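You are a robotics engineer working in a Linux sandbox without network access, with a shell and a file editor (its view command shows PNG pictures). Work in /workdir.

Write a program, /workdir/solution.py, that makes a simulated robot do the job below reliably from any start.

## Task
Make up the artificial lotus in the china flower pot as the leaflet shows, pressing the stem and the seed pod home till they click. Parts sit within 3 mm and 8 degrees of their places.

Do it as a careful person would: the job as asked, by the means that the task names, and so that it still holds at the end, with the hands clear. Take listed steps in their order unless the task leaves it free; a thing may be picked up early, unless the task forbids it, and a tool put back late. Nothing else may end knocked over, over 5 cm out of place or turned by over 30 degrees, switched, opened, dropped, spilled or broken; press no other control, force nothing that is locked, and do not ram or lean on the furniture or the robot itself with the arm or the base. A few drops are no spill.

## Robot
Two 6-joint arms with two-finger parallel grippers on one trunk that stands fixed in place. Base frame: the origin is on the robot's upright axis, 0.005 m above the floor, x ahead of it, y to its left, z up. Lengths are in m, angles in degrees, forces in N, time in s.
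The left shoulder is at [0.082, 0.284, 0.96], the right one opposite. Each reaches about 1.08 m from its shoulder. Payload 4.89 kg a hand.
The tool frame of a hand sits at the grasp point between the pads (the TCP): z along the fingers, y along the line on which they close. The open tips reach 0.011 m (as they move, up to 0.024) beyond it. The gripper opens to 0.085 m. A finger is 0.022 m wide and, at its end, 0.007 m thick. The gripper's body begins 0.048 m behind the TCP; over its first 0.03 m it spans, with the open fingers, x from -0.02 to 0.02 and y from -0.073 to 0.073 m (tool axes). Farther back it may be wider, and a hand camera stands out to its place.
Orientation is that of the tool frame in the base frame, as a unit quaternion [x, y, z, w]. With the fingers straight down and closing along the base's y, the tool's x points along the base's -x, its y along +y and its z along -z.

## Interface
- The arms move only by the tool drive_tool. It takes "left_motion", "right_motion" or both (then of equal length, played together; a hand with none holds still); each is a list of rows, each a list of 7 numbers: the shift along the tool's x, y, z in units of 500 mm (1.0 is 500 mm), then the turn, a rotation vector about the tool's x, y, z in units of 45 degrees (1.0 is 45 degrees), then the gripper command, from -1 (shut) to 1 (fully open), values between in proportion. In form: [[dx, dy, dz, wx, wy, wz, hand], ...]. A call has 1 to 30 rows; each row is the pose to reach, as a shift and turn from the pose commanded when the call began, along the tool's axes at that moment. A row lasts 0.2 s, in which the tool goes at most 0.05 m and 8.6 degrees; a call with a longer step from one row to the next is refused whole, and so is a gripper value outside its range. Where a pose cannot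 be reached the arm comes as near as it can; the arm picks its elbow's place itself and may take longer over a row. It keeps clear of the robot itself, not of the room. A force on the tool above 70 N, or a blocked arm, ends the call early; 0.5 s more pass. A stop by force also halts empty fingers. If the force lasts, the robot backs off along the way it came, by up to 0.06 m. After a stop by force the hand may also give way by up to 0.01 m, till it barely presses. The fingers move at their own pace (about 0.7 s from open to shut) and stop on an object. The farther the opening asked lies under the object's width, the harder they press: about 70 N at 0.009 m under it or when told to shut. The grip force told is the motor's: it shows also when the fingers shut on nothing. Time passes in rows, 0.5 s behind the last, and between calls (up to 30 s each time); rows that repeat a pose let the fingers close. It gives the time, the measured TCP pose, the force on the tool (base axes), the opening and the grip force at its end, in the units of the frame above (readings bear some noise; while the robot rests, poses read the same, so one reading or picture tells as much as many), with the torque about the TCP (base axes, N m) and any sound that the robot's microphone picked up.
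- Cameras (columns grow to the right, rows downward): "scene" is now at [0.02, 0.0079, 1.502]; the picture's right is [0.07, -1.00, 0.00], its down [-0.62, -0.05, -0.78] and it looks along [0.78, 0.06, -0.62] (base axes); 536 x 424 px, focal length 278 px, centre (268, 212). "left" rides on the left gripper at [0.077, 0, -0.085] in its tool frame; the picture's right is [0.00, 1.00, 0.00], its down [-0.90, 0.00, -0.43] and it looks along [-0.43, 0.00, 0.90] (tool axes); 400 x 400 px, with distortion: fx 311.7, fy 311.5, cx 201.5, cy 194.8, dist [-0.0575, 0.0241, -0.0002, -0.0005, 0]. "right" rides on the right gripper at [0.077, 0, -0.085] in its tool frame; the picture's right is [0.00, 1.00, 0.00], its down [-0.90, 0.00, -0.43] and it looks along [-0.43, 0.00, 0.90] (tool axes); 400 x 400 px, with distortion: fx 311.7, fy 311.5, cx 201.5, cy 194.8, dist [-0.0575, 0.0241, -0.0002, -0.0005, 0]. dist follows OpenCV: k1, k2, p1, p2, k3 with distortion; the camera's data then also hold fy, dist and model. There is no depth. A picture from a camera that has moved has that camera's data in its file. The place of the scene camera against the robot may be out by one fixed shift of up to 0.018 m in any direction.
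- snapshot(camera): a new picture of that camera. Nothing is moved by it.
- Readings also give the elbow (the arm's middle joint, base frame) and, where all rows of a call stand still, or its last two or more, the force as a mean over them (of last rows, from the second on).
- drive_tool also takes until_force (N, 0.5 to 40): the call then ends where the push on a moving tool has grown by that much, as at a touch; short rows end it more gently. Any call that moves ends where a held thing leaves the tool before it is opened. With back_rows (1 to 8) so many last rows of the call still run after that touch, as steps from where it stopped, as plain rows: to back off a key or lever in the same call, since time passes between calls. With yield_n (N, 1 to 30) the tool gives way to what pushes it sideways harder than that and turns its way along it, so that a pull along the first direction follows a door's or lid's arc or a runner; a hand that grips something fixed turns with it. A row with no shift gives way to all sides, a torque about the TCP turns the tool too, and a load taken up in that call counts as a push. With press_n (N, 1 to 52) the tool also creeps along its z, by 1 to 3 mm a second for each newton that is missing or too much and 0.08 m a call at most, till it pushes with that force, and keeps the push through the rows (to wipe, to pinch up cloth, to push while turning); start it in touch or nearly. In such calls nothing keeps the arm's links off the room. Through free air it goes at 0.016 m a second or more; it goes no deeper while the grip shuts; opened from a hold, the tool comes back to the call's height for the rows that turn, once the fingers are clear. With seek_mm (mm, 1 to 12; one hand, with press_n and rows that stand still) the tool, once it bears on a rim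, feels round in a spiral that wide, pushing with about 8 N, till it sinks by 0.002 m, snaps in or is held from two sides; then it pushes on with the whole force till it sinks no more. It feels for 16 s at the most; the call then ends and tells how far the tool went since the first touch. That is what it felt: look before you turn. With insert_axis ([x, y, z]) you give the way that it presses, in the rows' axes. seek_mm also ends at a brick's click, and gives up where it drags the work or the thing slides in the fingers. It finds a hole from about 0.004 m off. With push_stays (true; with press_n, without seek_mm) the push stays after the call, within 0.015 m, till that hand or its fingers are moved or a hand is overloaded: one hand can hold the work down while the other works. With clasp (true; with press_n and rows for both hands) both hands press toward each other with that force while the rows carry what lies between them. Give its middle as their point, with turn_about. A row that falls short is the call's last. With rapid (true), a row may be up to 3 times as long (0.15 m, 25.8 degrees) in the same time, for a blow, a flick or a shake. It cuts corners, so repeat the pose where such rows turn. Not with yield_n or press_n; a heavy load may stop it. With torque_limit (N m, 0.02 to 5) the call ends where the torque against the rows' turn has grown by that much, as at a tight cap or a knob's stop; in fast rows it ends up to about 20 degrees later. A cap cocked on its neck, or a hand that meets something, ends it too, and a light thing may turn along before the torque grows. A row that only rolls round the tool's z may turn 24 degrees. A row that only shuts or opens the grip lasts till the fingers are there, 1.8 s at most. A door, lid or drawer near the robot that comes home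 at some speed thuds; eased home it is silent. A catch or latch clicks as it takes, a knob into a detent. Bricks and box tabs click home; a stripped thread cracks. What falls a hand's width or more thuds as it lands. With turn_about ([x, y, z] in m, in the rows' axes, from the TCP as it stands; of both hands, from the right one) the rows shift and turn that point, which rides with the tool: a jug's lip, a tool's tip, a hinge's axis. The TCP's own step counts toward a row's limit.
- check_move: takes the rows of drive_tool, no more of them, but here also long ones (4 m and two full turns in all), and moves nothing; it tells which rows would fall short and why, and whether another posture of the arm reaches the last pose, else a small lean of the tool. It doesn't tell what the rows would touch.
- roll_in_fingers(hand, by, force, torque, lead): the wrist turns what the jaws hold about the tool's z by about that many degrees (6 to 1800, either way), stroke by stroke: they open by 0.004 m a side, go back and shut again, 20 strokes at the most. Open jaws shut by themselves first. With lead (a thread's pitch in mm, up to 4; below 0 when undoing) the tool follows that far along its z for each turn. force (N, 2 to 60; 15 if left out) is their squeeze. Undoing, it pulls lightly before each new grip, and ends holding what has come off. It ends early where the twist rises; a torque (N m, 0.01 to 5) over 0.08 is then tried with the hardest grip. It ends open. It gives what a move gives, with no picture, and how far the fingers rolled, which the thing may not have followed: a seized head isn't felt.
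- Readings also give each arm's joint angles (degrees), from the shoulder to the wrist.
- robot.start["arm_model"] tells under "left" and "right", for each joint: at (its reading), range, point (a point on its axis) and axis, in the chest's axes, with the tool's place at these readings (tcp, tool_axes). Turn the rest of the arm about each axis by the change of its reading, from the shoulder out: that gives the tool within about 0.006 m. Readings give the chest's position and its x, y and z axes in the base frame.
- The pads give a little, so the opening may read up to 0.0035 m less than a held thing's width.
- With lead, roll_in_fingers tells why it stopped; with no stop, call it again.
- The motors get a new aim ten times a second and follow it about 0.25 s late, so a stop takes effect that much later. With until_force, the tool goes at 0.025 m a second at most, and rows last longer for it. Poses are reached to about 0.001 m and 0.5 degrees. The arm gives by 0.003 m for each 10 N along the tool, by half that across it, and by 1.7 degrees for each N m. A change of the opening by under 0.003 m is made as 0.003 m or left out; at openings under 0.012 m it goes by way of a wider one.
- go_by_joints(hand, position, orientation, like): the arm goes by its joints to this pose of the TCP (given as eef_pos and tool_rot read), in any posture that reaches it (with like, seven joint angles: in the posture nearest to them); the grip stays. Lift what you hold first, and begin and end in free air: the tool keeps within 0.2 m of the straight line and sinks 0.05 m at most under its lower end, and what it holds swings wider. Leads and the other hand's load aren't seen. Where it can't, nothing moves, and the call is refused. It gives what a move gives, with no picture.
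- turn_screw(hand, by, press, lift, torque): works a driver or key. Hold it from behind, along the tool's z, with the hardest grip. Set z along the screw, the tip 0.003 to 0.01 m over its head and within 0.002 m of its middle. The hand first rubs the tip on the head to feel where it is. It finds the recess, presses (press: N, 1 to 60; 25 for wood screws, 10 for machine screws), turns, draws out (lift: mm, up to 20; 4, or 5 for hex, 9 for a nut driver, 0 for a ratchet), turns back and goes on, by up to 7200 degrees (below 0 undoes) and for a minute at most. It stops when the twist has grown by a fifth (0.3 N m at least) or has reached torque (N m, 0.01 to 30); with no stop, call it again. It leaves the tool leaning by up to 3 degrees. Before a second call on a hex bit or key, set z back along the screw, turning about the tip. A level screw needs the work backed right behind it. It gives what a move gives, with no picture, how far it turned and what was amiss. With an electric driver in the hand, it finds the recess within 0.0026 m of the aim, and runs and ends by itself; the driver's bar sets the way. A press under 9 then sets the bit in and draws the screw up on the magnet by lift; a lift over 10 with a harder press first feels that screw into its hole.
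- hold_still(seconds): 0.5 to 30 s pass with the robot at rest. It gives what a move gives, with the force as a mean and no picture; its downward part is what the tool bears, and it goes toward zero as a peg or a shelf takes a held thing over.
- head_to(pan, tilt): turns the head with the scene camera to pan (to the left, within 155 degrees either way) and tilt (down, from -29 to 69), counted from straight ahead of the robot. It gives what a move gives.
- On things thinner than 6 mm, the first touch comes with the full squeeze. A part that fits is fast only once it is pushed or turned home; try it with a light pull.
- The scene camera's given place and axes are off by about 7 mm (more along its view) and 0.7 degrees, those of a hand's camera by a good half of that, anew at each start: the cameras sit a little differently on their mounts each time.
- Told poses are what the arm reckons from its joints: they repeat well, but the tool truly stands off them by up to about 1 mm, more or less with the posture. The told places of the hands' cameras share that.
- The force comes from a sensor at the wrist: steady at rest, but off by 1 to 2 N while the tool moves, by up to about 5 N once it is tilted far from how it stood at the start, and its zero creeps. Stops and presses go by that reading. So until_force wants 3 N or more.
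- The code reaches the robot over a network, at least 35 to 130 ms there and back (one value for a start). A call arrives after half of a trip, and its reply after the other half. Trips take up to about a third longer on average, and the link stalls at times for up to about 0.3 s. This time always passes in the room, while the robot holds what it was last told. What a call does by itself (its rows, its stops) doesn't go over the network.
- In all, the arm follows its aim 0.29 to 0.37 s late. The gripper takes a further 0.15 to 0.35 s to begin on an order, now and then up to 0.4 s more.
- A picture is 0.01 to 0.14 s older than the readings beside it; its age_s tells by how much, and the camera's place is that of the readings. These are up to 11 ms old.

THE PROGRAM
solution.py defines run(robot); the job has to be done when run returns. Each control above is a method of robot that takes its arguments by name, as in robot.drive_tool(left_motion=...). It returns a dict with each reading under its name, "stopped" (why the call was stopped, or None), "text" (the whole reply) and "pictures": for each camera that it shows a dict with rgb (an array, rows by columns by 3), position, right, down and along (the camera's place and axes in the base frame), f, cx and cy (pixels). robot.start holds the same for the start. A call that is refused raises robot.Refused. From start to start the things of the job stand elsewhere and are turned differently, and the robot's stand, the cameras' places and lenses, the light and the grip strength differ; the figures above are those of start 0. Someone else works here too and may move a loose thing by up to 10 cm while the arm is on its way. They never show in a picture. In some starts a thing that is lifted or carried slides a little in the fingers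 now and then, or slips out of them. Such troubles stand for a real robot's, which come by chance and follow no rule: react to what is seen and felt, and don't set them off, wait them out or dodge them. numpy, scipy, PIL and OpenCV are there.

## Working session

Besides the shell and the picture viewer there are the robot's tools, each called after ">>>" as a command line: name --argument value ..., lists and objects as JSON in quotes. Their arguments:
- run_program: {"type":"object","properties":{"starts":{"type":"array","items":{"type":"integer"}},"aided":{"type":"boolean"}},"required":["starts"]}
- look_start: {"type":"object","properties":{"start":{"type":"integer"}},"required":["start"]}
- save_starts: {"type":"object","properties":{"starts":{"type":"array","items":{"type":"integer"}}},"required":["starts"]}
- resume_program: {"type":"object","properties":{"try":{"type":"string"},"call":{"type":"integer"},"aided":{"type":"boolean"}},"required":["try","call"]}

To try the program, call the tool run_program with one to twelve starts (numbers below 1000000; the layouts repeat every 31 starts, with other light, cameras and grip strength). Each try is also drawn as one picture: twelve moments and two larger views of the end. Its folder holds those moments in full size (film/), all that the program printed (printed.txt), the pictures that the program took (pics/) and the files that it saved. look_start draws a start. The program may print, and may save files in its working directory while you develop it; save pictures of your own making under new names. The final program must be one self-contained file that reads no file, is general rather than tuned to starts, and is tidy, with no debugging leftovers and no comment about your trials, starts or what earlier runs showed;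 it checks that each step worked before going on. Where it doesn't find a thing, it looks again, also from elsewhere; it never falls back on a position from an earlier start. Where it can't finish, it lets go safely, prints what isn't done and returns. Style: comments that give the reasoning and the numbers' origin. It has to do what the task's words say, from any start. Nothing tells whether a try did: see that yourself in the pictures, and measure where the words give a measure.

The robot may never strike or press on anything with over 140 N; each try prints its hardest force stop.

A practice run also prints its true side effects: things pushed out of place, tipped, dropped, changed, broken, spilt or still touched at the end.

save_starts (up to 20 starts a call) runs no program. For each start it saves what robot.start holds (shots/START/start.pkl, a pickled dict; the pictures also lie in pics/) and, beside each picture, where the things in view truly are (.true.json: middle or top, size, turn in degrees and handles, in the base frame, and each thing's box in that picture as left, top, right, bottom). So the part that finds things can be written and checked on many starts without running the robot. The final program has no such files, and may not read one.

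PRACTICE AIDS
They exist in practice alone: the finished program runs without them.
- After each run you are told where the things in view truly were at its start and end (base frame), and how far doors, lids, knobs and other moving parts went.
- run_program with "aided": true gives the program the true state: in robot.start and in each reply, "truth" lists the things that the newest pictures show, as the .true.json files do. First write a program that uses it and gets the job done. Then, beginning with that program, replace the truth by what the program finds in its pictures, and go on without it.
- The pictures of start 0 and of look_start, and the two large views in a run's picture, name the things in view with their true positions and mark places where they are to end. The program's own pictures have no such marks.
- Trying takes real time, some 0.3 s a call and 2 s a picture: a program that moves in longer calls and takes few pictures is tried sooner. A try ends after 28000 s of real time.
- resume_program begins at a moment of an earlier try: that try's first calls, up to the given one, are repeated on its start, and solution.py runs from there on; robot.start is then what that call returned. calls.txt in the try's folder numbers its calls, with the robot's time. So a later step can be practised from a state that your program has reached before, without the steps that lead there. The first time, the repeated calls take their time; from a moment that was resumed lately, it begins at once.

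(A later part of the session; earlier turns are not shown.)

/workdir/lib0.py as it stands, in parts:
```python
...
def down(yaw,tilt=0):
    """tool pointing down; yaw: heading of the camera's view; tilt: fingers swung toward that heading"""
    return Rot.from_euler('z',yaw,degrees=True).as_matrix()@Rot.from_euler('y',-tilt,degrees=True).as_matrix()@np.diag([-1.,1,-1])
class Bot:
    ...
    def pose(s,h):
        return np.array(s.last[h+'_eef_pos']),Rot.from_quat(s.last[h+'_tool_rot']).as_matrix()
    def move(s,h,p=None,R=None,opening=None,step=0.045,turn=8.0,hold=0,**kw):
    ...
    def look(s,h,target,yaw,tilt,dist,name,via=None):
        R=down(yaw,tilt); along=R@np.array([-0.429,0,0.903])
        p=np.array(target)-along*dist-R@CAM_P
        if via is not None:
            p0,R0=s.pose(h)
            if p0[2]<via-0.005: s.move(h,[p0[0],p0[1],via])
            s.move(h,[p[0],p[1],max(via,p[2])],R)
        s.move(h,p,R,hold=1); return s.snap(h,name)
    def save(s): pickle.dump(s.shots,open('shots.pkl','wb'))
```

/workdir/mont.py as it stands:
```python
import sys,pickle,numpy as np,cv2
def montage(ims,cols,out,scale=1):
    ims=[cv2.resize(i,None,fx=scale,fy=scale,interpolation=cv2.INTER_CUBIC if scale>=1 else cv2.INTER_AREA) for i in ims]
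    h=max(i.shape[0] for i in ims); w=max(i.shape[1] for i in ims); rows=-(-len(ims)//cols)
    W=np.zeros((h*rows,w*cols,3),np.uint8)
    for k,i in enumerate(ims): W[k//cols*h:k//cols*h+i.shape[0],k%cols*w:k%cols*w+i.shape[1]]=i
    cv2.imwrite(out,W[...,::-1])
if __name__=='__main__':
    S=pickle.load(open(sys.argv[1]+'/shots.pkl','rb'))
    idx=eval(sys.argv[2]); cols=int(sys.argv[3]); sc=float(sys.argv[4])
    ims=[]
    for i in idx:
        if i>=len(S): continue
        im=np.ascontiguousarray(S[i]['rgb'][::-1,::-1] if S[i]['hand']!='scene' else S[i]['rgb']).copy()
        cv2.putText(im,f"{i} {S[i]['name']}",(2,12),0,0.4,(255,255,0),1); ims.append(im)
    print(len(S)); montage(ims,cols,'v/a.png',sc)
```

View /workdir/v/a.png

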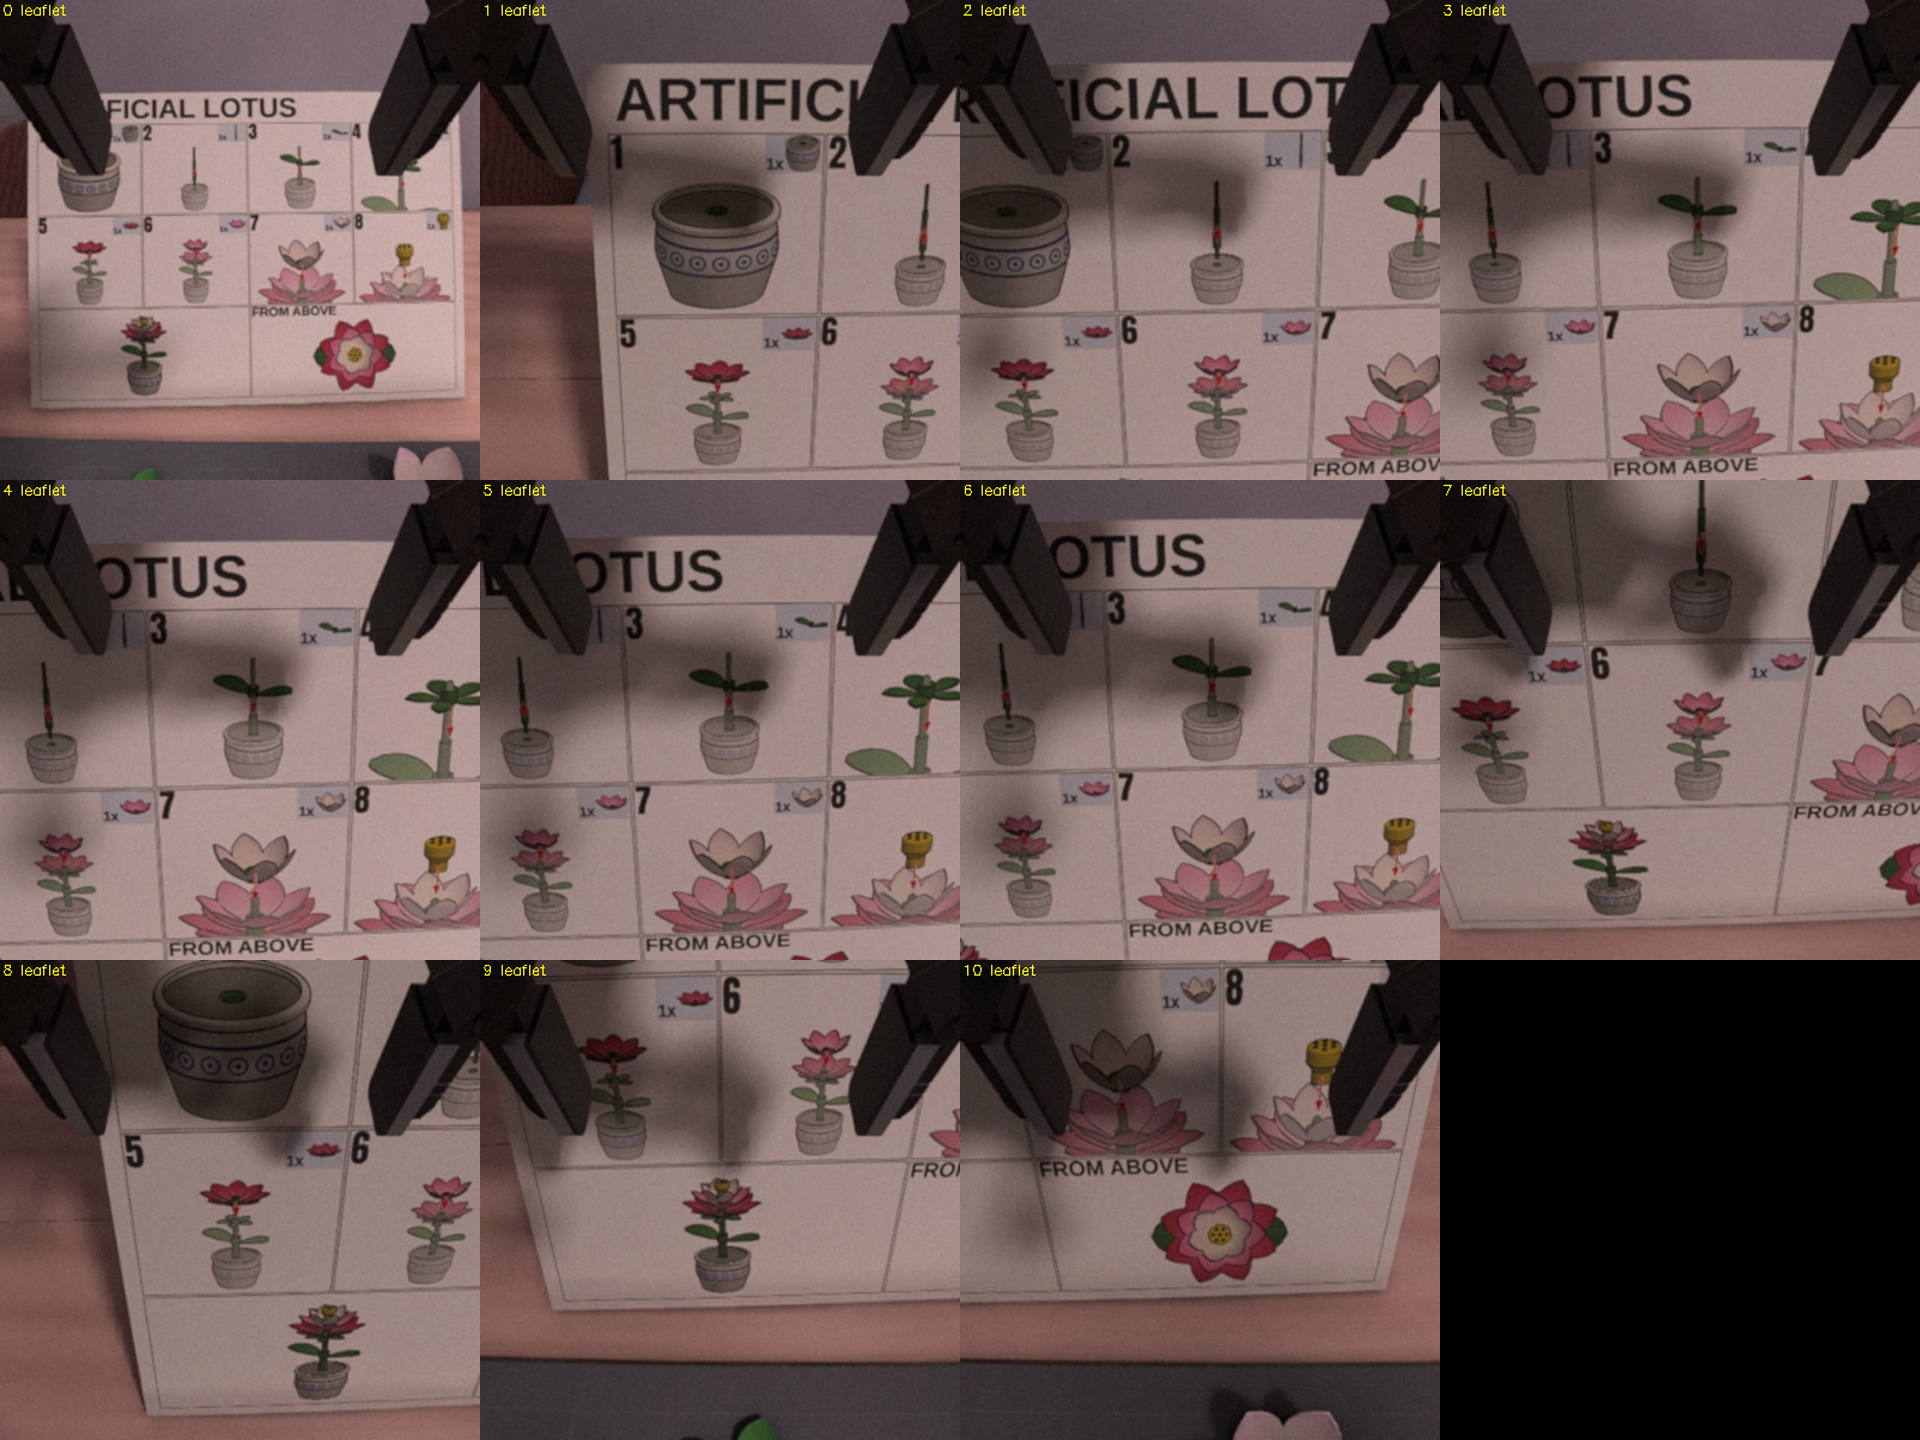

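```bash
cd /workdir; cat > ex1.py <<'E'
def run(robot):
    b=Bot(robot)
    T=dict(b.truth); pot=T['china flower pot']; yaw=pot['yaw']+90; z0=pot['foot_top_z'][0]
    a=np.radians(pot['yaw']); ex=np.array([np.cos(a),np.sin(a),0]); ey=np.array([-np.sin(a),np.cos(a),0]); ez=np.array([0,0,1.])
    O=np.array([*pot['centre'][:2],z0])
    def P(n,h): return np.array([*T[n]['centre'][:2],z0+h])
    try:
        b.move('right',O+ex*0.35-ey*0.2+ez*0.35)
        h='left'
        for n,z in (('leaf collar',0.01),('lotus seed pod',0.015),('lotus calyx',0.01),('china flower pot',0.07)):
            b.look(h,P(n,z),yaw,-25 if n!='lotus calyx' else -10,0.15,n,via=z0+0.22)
            b.look(h,P(n,z),yaw,25 if n!='lotus calyx' else 15,0.125 if z<0.05 else 0.16,n)
        b.look(h,P('lotus stem',0.14),yaw,55,0.15,'stem',via=z0+0.25)
        b.look(h,P('lotus stem',0.09),yaw,55,0.15,'stem')
        b.look(h,P('lotus stem',0.04),yaw,45,0.15,'stem')
        b.move(h,b.pose(h)[0]+ez*0.2-ey*0.05)
        b.move(h,O-ex*0.35-ey*0.2+ez*0.3,down(yaw))
        h='right'
        for n,z in (('large petal ring',0.01),('middle petal ring',0.015),('small petal ring',0.02)):
            b.look(h,P(n,z),yaw,-25 if n[0]!='s' else -5,0.17,n,via=z0+0.17)
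            b.look(h,P(n,z),yaw,25 if n[0]!='s' else 10,0.135,n)
        b.look(h,O+0.075*ex+0.24*ey+0.04*ez,yaw,15,0.155,'leaflet',via=z0+0.15)
        b.move(h,b.pose(h)[0]+ez*0.1-ey*0.05)
    finally: b.save()
E
cat lib0.py ex1.py > solution.py
```

```text
(no output)
```

>>> run_program --starts '[18]' --aided true

```text
start 18: the program ran to its end; ended at 62 s after 56 calls; force stops 0; side effects: none; picture: runs/005_start18/film.png
truly, at the start (base frame, m): china flower pot middle [0.739, -0.138, 0.791], turned -99.0 degrees; leaf collar middle [0.728, 0.137, 0.764], turned -91.0 degrees; lotus calyx middle [0.86, -0.05, 0.76], turned -99.0 degrees; large petal ring middle [0.746, -0.499, 0.765], turned 38.0 degrees; middle petal ring middle [0.661, -0.28, 0.77], turned -99.0 degrees; small petal ring middle [0.83, -0.264, 0.771], turned -99.0 degrees; lotus stem middle [0.864, 0.064, 0.842], turned -99.0 degrees; lotus seed pod middle [0.701, 0.0, 0.768], turned -99.0 degrees; dark grey work board middle [0.759, -0.141, 0.764], turned -99.0 degrees
truly, at the end (base frame, m): china flower pot middle [0.739, -0.138, 0.791], turned -99.0 degrees; leaf collar middle [0.728, 0.137, 0.764], turned -91.0 degrees; lotus calyx middle [0.86, -0.05, 0.76], turned -99.0 degrees; middle petal ring middle [0.661, -0.28, 0.77], turned -99.0 degrees; small petal ring middle [0.83, -0.264, 0.771], turned -99.0 degrees; lotus stem middle [0.864, 0.064, 0.842], turned -99.0 degrees; lotus leaflet middle [1.029, -0.236, 0.878], turned -101.0 degrees; dark grey work board middle [0.759, -0.141, 0.764], turned -99.0 degrees; teal pyjama shorts middle [0.857, -0.027, 0.645], its own corners (two of the hem, then the upper outer ends) [[0.682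, 0.329, 0.649], [0.564, -0.295, 0.649], [1.057, -0.267, 0.649], [1.13, 0.119, 0.654]], the middle of its top edge [1.094, -0.072, 0.645], 100% lying open; pressing board middle [0.859, -0.028, 0.639], turned -101.0 degrees
  short by 0.010248186197160492
  short by 0.05799177432649805
  short by 0.16145388944246059
  short by 0.12460157187700581
  short by 0.16117765379397014
```

```bash
cd /workdir; python3 mont.py runs/005_start18 'range(20)' 5 1
```

```text
18
```

View /workdir/v/a.png

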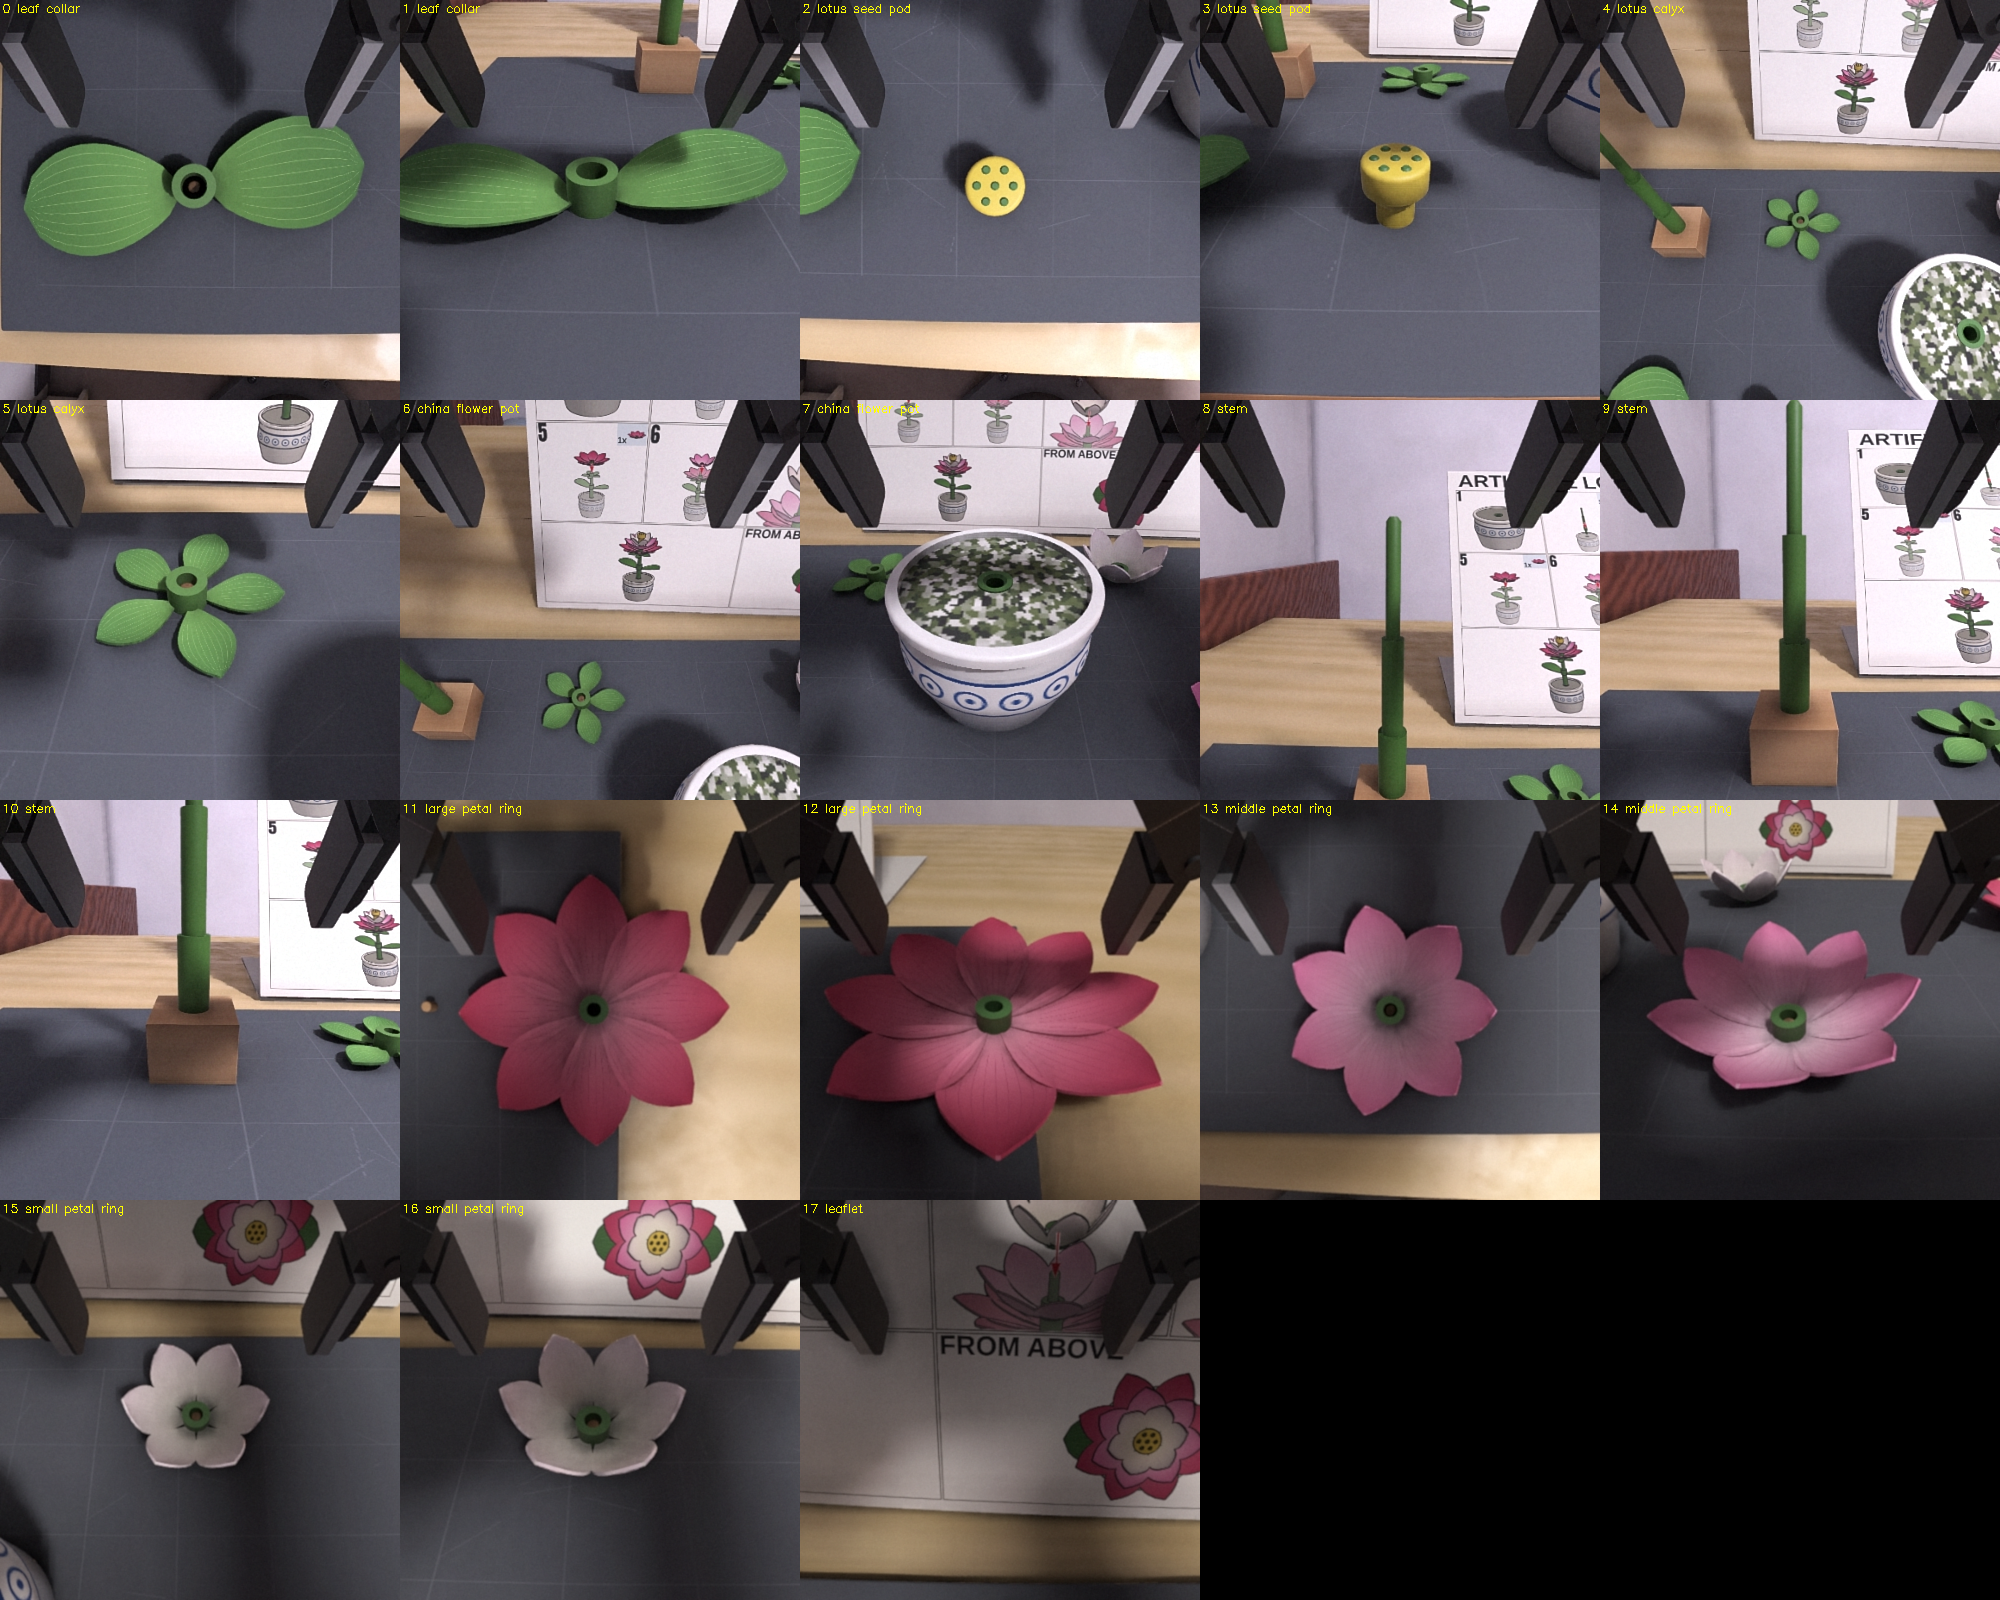

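```bash
cd /workdir; cat > geo.py <<'E'
import numpy as np, cv2, pickle
from mont import montage
def K(p): return np.array([[p['f'],0,p['cx']],[0,p.get('fy',p['f']),p['cy']],[0,0,1]])
def Rc(p): return np.array([p['right'],p['down'],p['along']])
def proj(p,X):
    X=np.asarray(X,float); c=(X-p['position'])@Rc(p).T
    x,y=c[...,0]/c[...,2],c[...,1]/c[...,2]
    k1,k2,p1,p2,k3=p.get('dist',np.zeros(5)); r2=x*x+y*y; g=1+k1*r2+k2*r2*r2+k3*r2**3
    xd=x*g+2*p1*x*y+p2*(r2+2*x*x); yd=y*g+p1*(r2+2*y*y)+2*p2*x*y
    return np.stack([p['f']*xd+p['cx'],p.get('fy',p['f'])*yd+p['cy']],-1)
def ray(p,uv):
    n=cv2.undistortPoints(np.array(uv,float).reshape(-1,1,2),K(p),np.array(p.get('dist',np.zeros(5)))).reshape(-1,2)
    d=np.c_[n,np.ones(len(n))]@Rc(p); return (d/np.linalg.norm(d,axis=1)[:,None]).squeeze()
def tri(obs):
    A=np.zeros((3,3));b=np.zeros(3)
    for p,uv in obs:
        d=ray(p,uv); M=np.eye(3)-np.outer(d,d); A+=M; b+=M@p['position']
    return np.linalg.solve(A,b)
def plane(p,O,ex,ey,half,res):
    hx,hy=(half,half) if np.isscalar(half) else half
    u=np.arange(-hx,hx+1e-9,res); v=np.arange(hy,-hy-1e-9,-res)
    X=np.array(O)+u[None,:,None]*np.array(ex)+v[:,None,None]*np.array(ey)
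    m=proj(p,X).astype(np.float32)
    return cv2.remap(p['rgb'],m[...,0],m[...,1],cv2.INTER_CUBIC)
def grid(im,res,step=0.005):
    im=im.copy(); h,w=im.shape[:2]; o=im.copy(); s=step/res
    for k in range(-60,61):
        c=(255,255,0) if k==0 else ((255,255,255) if k%2==0 else (0,200,255))
        cv2.line(o,(int(round((w-1)/2+k*s)),0),(int(round((w-1)/2+k*s)),h),c,1); cv2.line(o,(0,int(round((h-1)/2+k*s))),(w,int(round((h-1)/2+k*s))),c,1)
    return cv2.addWeighted(im,0.75,o,0.25,0)
def load(run): return pickle.load(open(f'runs/{run}/shots.pkl','rb'))
E
cat > t2.py <<'E'
from geo import *
S=load('005_start18')
ims=[]
for i,c in ((0,(194,186)),(1,(192,182)),(2,(195,186)),(3,(195,186)),(5,(186,186)),(7,(195,183)),(11,(193,209)),(12,(193,212)),(13,(190,210)),(14,(188,220)),(15,(195,216)),(16,(193,223))):
    im=S[i]['rgb'][::-1,::-1]; ims.append(im[c[1]-45:c[1]+45,c[0]-45:c[0]+45])
montage(ims,6,'v/a.png',3.5)
S0=load('004_start0')
p=S0[10]; ims=[p['rgb'][::-1,::-1][150:300,60:380], S[16]['rgb'][::-1,::-1][0:150,60:380],S0[0]['rgb'][::-1,::-1][200:350,60:380], S[17]['rgb'][::-1,::-1][160:310,80:400]]
montage(ims,2,'v/b.png',2.8)
E
python3 t2.py
```

```text
(no output)
```

View /workdir/v/a.png

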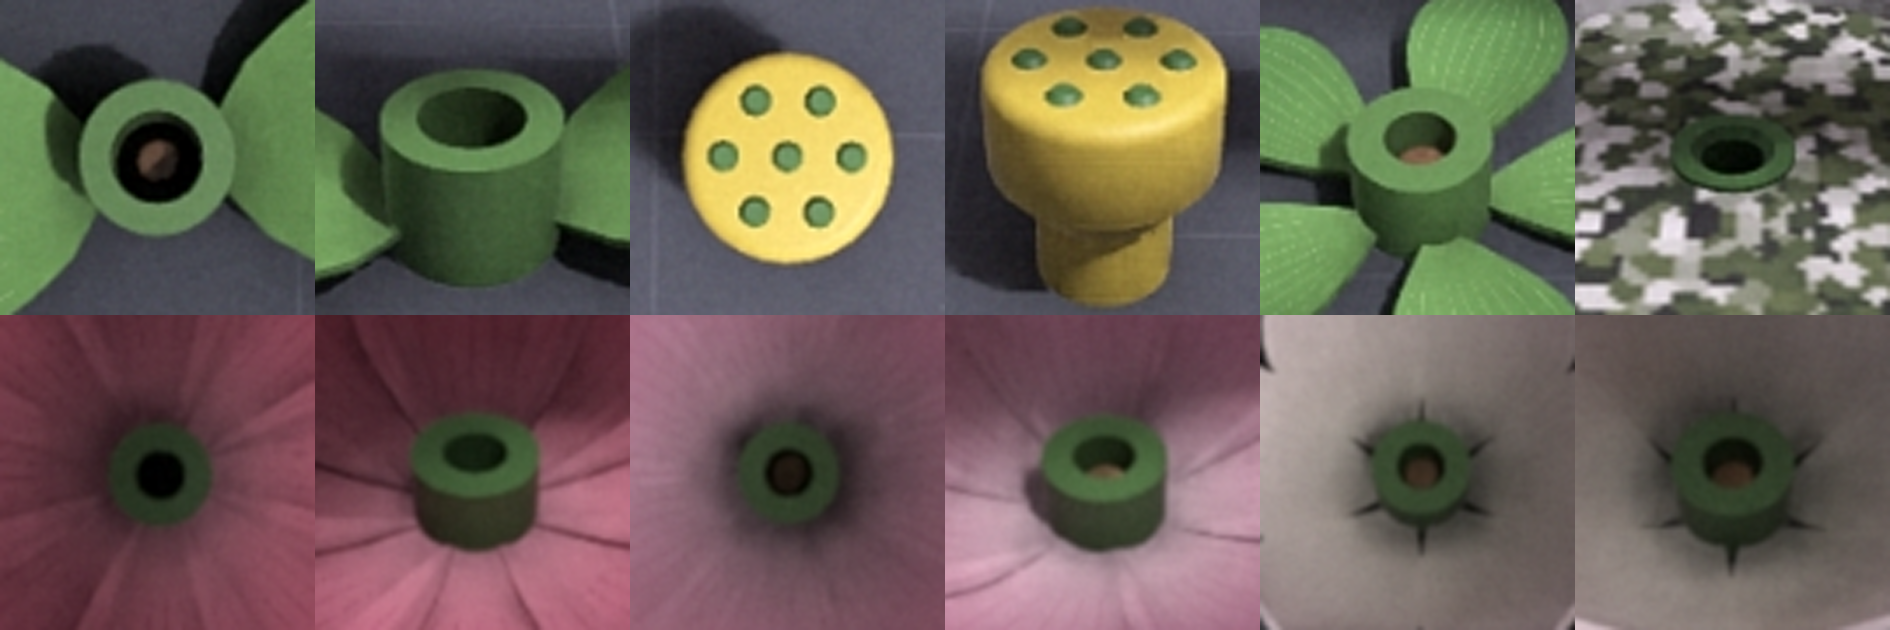

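View /workdir/v/b.png

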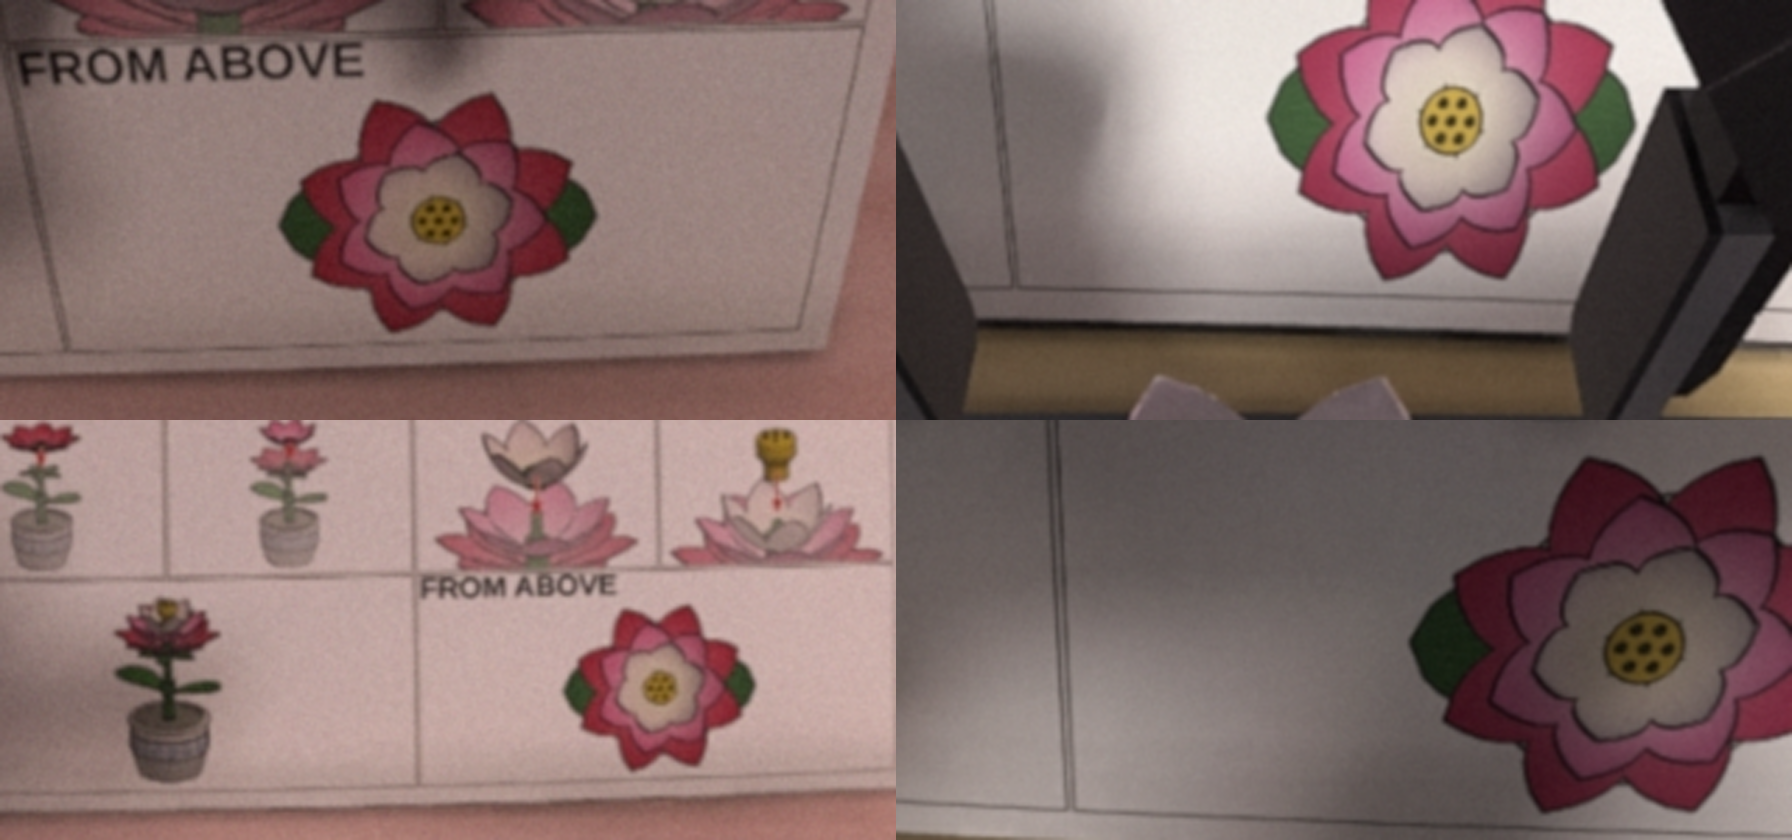

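```bash
cd /workdir; cat > t2.py <<'E'
from geo import *
S=load('005_start18'); S0=load('004_start0')
def up(u,v): return (399-u,399-v)
# leaflet homography from large-ring tips (montage px of first tile)
tips=np.array([(570,160),(492,93),(376,101),(301,178),(313,275),(390,331),(495,325),(567,256)],float)
ang=np.radians(22.5+45*np.arange(8))
H,_=cv2.findHomography(tips,np.c_[np.cos(ang),np.sin(ang)])
def A(pts):
    q=cv2.perspectiveTransform(np.array(pts,float).reshape(-1,1,2),H).reshape(-1,2); return np.round(np.degrees(np.arctan2(q[:,1],q[:,0])),1),np.round(np.hypot(*q.T),2)
print('leaf',A([(597,215),(278,225)])); print('small',A([(511,203),(458,155),(383,168),(366,241),(416,283),(488,268)])); print('mid',A([(548,215),(512,141),(414,124),(340,180),(343,262),(414,310),(503,290)]))
cs={0:(194,186),1:(192,182),2:(195,186),3:(195,186),5:(186,186),7:(195,183),11:(193,209),12:(193,212),13:(190,210),14:(188,220),15:(195,216),16:(193,223)}
order=list(cs)
def px(i,x,y):
    k=order.index(i); return up(cs[i][0]-45+(x-k%6*315+0.5)/3.5-0.5, cs[i][1]-45+(y-k//6*315+0.5)/3.5-0.5)
z0=0.7537
ims=[]
for n,obs in (('leaf',((0,157,158),(1,473,119))),('pod',((2,787,157),(3,1104,61))),('large',((11,160,474),(12,474,454))),('mid',((13,789,472),(14,1104,457))),('small',((15,1421,467),(16,1732,461)))):
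    X=tri([(S[i],px(i,x,y)) for i,x,y in obs]); print(n,X.round(4),X[2]-z0)
    ims.append(grid(plane(S[obs[1][0]],X,[0,-1,0],[1,0,0],0.015,0.0001),0.0001,0.002))
X=tri([(S[5],px(5,1420,138)),(S[4],up(200,219))]); print('calyx',X,X[2]-z0); ims.append(grid(plane(S[5],X,[0,-1,0],[1,0,0],0.015,0.0001),0.0001,0.002))
X=tri([(S[7],px(7,1734,150)),(S[4],up(370,333))]); print('pot',X,X[2]-z0); ims.append(grid(plane(S[7],X,[0,-1,0],[1,0,0],0.015,0.0001),0.0001,0.002))
montage(ims,7,'v/a.png',0.9)
X=tri([(S[8],up(193.5,117)),(S[9],up(193.5,0.5))]);print('tip',X,X[2]-z0)
a=np.radians(-99); ex=np.array([np.cos(a),np.sin(a),0])
ims=[grid(plane(S[i],[0.864,0.064,z0+0.09],[0,0,1],-ex,(0.09,0.0125),0.0001),0.0001,0.005) for i in (8,9,10)]
montage(ims,1,'v/b.png')
E
python3 t2.py
```

```text
leaf (array([ -3.1, 178.1]), array([1.13, 1.12]))
small (array([   9.2,   72.7,  130.9, -164.9, -109.2,  -51.6]), array([0.52, 0.51, 0.56, 0.54, 0.55, 0.55]))
mid (array([  -2.4,   47.1,  100.8,  152. , -156.7, -105.3,  -54.4]), array([0.78, 0.77, 0.75, 0.75, 0.75, 0.78, 0.78]))
leaf [0.736  0.1354 0.7745] 0.02077330475552286
pod [ 0.7085 -0.0018  0.7867] 0.03296816927035695
large [ 0.7445 -0.4963  0.7651] 0.011385437363776507
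mid [ 0.6596 -0.2754  0.7652] 0.011472310148437193
small [ 0.8276 -0.2619  0.7681] 0.014388253136778939
calyx [ 0.87123147 -0.04914186  0.76608496] 0.012384957973817667
pot [ 0.74590794 -0.13966855  0.83397366] 0.08027366463030794
tip [0.86073438 0.06401938 0.93391254] 0.18021254374250073
```

View /workdir/v/a.png

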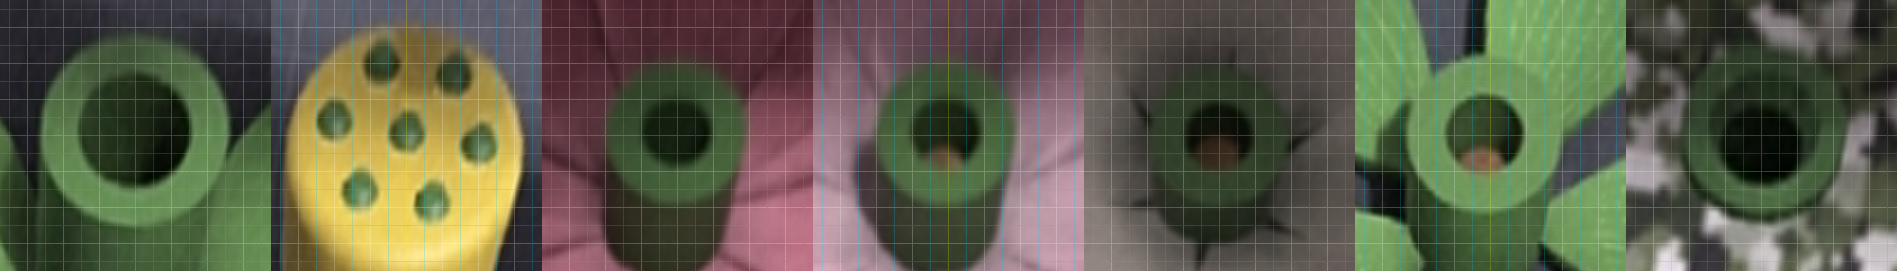

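View /workdir/v/b.png

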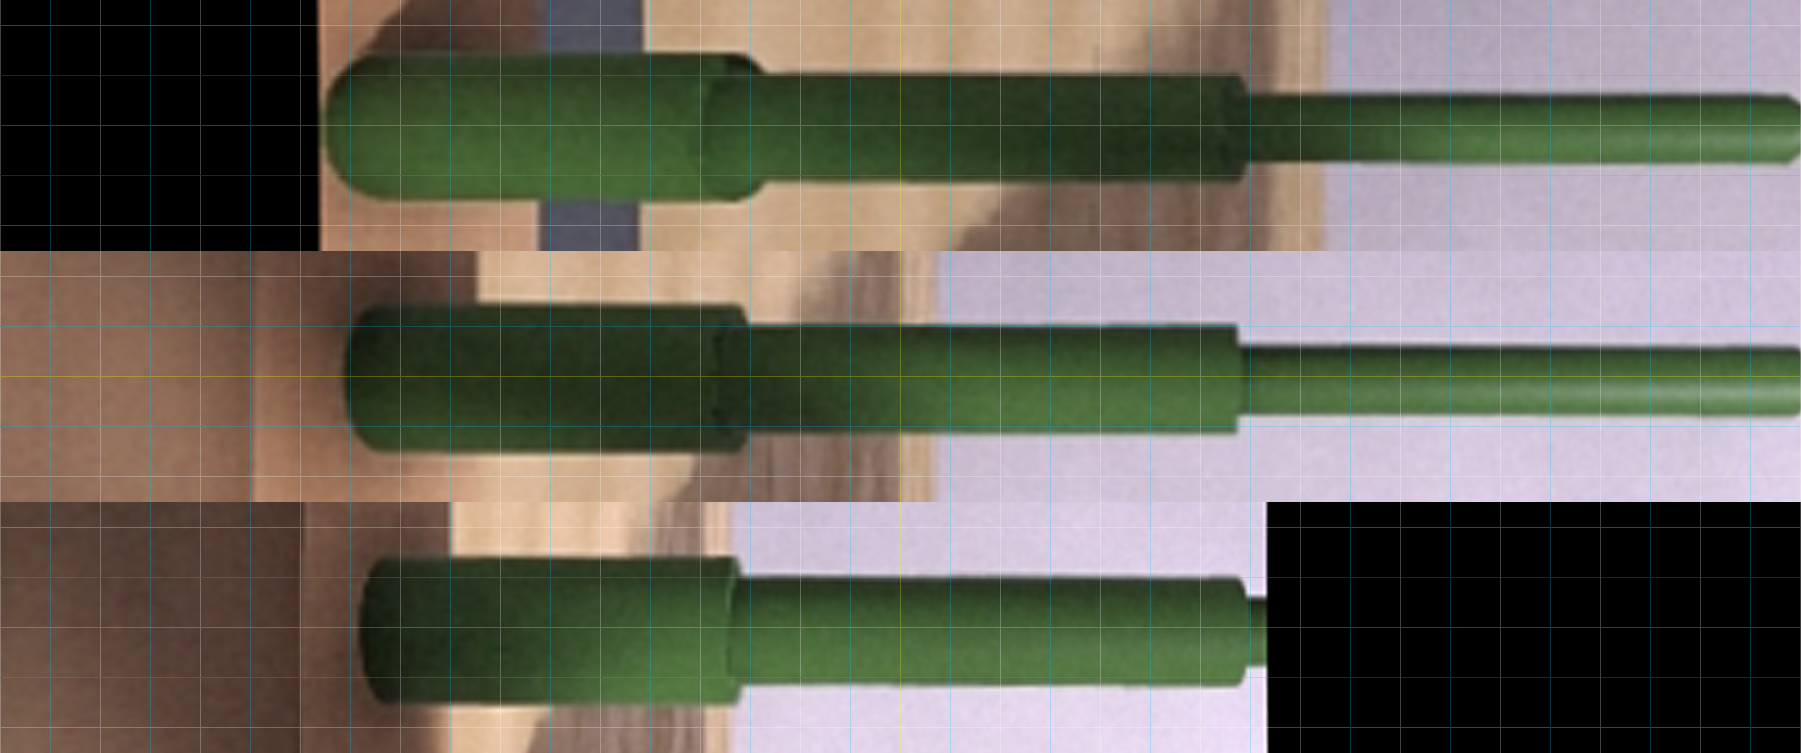

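View /workdir/runs/005_start18/film.png

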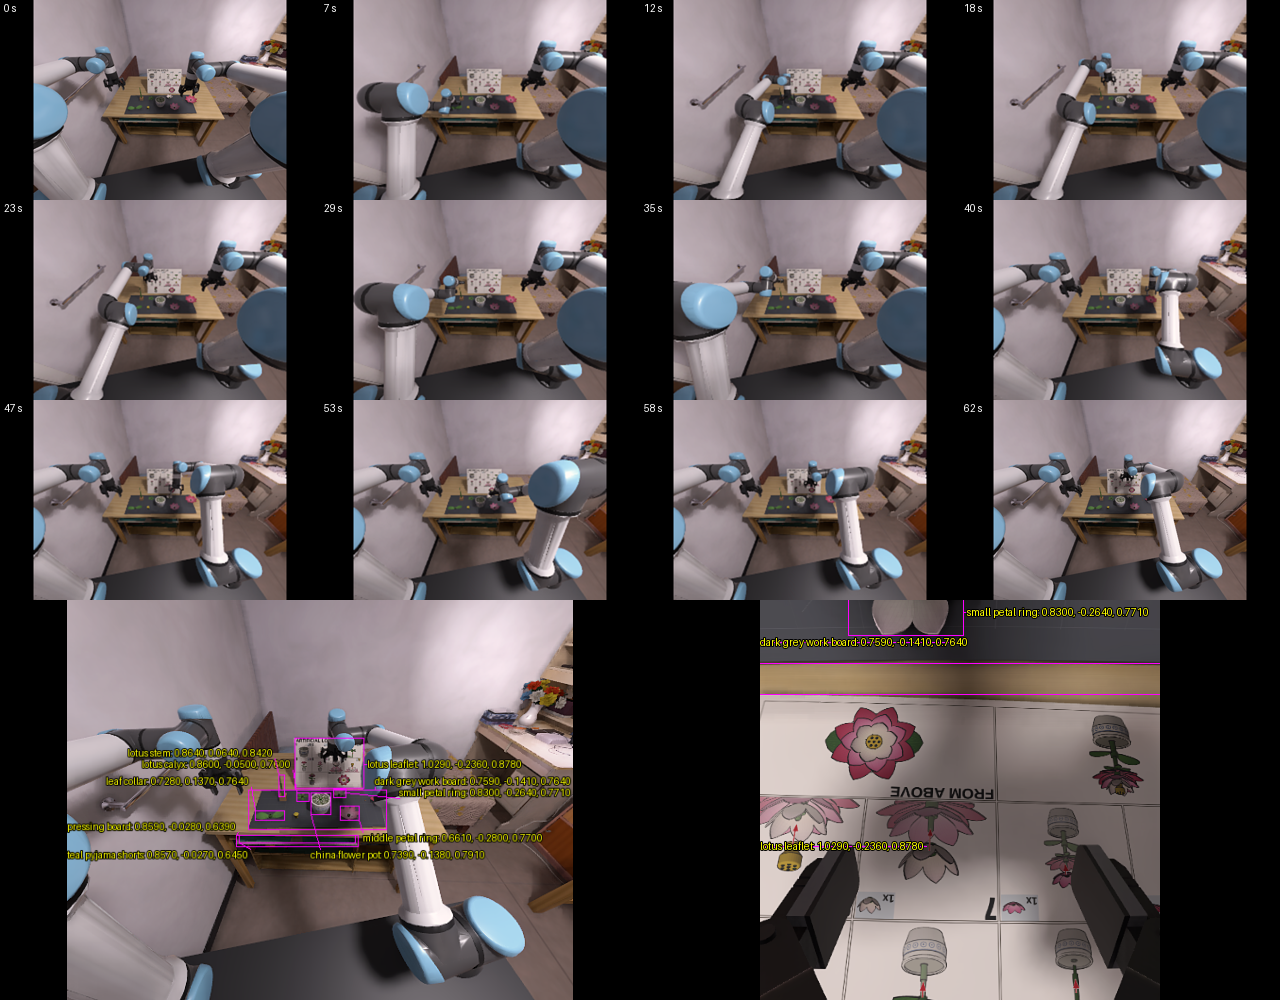

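```bash
cd /workdir; ls runs/005_start18/film; python3 -c "
from PIL import Image; import glob
print([Image.open(f).size for f in glob.glob('runs/005_start18/film/*')])
import pickle,numpy as np
for s in (0,8,14):
  st=pickle.load(open(f'shots/{s}/start.pkl','rb'))
  for h in ('left','right'):
    m=st['arm_model'][h]; P=np.array(m['point']+[m['tcp']]); A=np.array(m['axis']); n=A[1]; u=np.cross(n,[0,0,1]); 
    print(s,h,m['at'],np.degrees(np.arctan2(u[1],u[0])).round(2)); print(np.round((P-P[0])@np.array([u,n,[0,0,1]]).T,4).tolist()); print(np.round(A@np.array([u,n,[0,0,1]]).T,2).tolist())
"
```

```text
00_0s.png
01_7s.png
02_12s.png
03_18s.png
04_23s.png
05_29s.png
06_35s.png
07_40s.png
08_47s.png
09_53s.png
10_58s.png
11_62s.png
[(640, 400), (640, 400), (640, 400), (640, 400), (640, 400), (640, 400), (640, 400), (640, 400), (640, 400), (640, 400), (640, 400), (640, 400)]
0 left [-9.15, 4.91, 0.0, 104.03, 108.91, 90.0, -9.18] 9.15
[[0.0, 0.0, 0.0], [-0.0, -0.138, 0.0], [-0.0, -0.138, 0.0], [0.0364, -0.007, 0.4234], [0.4072, -0.007, 0.2962], [0.4072, -0.134, 0.2962], [0.5072, -0.134, 0.1962], [0.5071, -0.134, 0.0541]]
[[0.0, 0.0, -1.0], [-0.0, 1.0, 0.0], [0.0, 0.0, 0.0], [-0.0, 1.0, 0.0], [0.0, -1.0, 0.0], [1.0, -0.0, -0.0], [0.0, 0.0, 1.0]]
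0 right [21.66, 12.94, 0.0, 82.48, 95.33, 90.03, 21.59] 21.66
[[0.0, 0.0, 0.0], [0.0, 0.138, 0.0], [0.0, 0.138, 0.0], [0.0952, 0.007, 0.4142], [0.4854, 0.007, 0.3772], [0.4854, 0.134, 0.3772], [0.5853, 0.1339, 0.277], [0.585, 0.1338, 0.135]]
[[0.0, 0.0, 1.0], [0.0, 1.0, 0.0], [0.0, 0.0, 0.0], [0.0, 1.0, 0.0], [-0.0, -1.0, 0.0], [-1.0, -0.0, 0.0], [-0.0, -0.0, -1.0]]
8 left [-30.38, -5.26, 0.0, 113.57, 108.33, 90.01, -30.33] 30.38
[[0.0, 0.0, 0.0], [0.0, -0.138, 0.0], [0.0, -0.138, 0.0], [-0.039, -0.007, 0.4232], [0.3332, -0.007, 0.3001], [0.3332, -0.134, 0.3001], [0.4332, -0.134, 0.2001], [0.4333, -0.1339, 0.0581]]
[[0.0, 0.0, -1.0], [0.0, 1.0, 0.0], [0.0, 0.0, 0.0], [0.0, 1.0, 0.0], [-0.0, -1.0, 0.0], [1.0, 0.0, 0.0], [-0.0, -0.0, 1.0]]
8 right [30.87, 23.87, 0.0, 72.04, 95.89, 89.99, 30.85] 30.87
[[0.0, 0.0, 0.0], [0.0, 0.138, 0.0], [0.0, 0.138, 0.0], [0.172, 0.0071, 0.3886], [0.5619, 0.007, 0.3483], [0.5619, 0.1339, 0.3483], [0.6619, 0.1339, 0.2482], [0.6618, 0.134, 0.1062]]
[[0.0, 0.0, 1.0], [-0.0, 1.0, 0.0], [0.0, 0.0, 0.0], [-0.0, 1.0, 0.0], [0.0, -1.0, 0.0], [-1.0, 0.0, 0.0], [-0.0, 0.0, -1.0]]
14 left [31.19, 24.74, 0.0, 74.55, 99.29, 89.99, 31.19] -31.19
[[0.0, 0.0, 0.0], [-0.0, -0.1381, 0.0], [-0.0, -0.1381, 0.0], [0.1779, -0.007, 0.386], [0.5648, -0.0069, 0.3226], [0.5648, -0.134, 0.3226], [0.6648, -0.134, 0.2226], [0.6647, -0.1341, 0.0806]]
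[[0.0, 0.0, -1.0], [-0.0, 1.0, 0.0], [0.0, 0.0, 0.0], [-0.0, 1.0, 0.0], [0.0, -1.0, 0.0], [1.0, -0.0, -0.0], [0.0, 0.0, 1.0]]
14 right [-32.69, -2.72, 0.0, 104.29, 101.56, 89.99, -32.66] -32.69
[[0.0, 0.0, 0.0], [-0.0, 0.1379, 0.0], [-0.0, 0.1379, 0.0], [-0.0202, 0.007, 0.4245], [0.3638, 0.007, 0.3459], [0.3639, 0.134, 0.3459], [0.4639, 0.1341, 0.2459], [0.4639, 0.1341, 0.1038]]
[[0.0, 0.0, 1.0], [0.0, 1.0, 0.0], [0.0, 0.0, 0.0], [0.0, 1.0, 0.0], [-0.0, -1.0, 0.0], [-1.0, -0.0, 0.0], [-0.0, 0.0, -1.0]]
```

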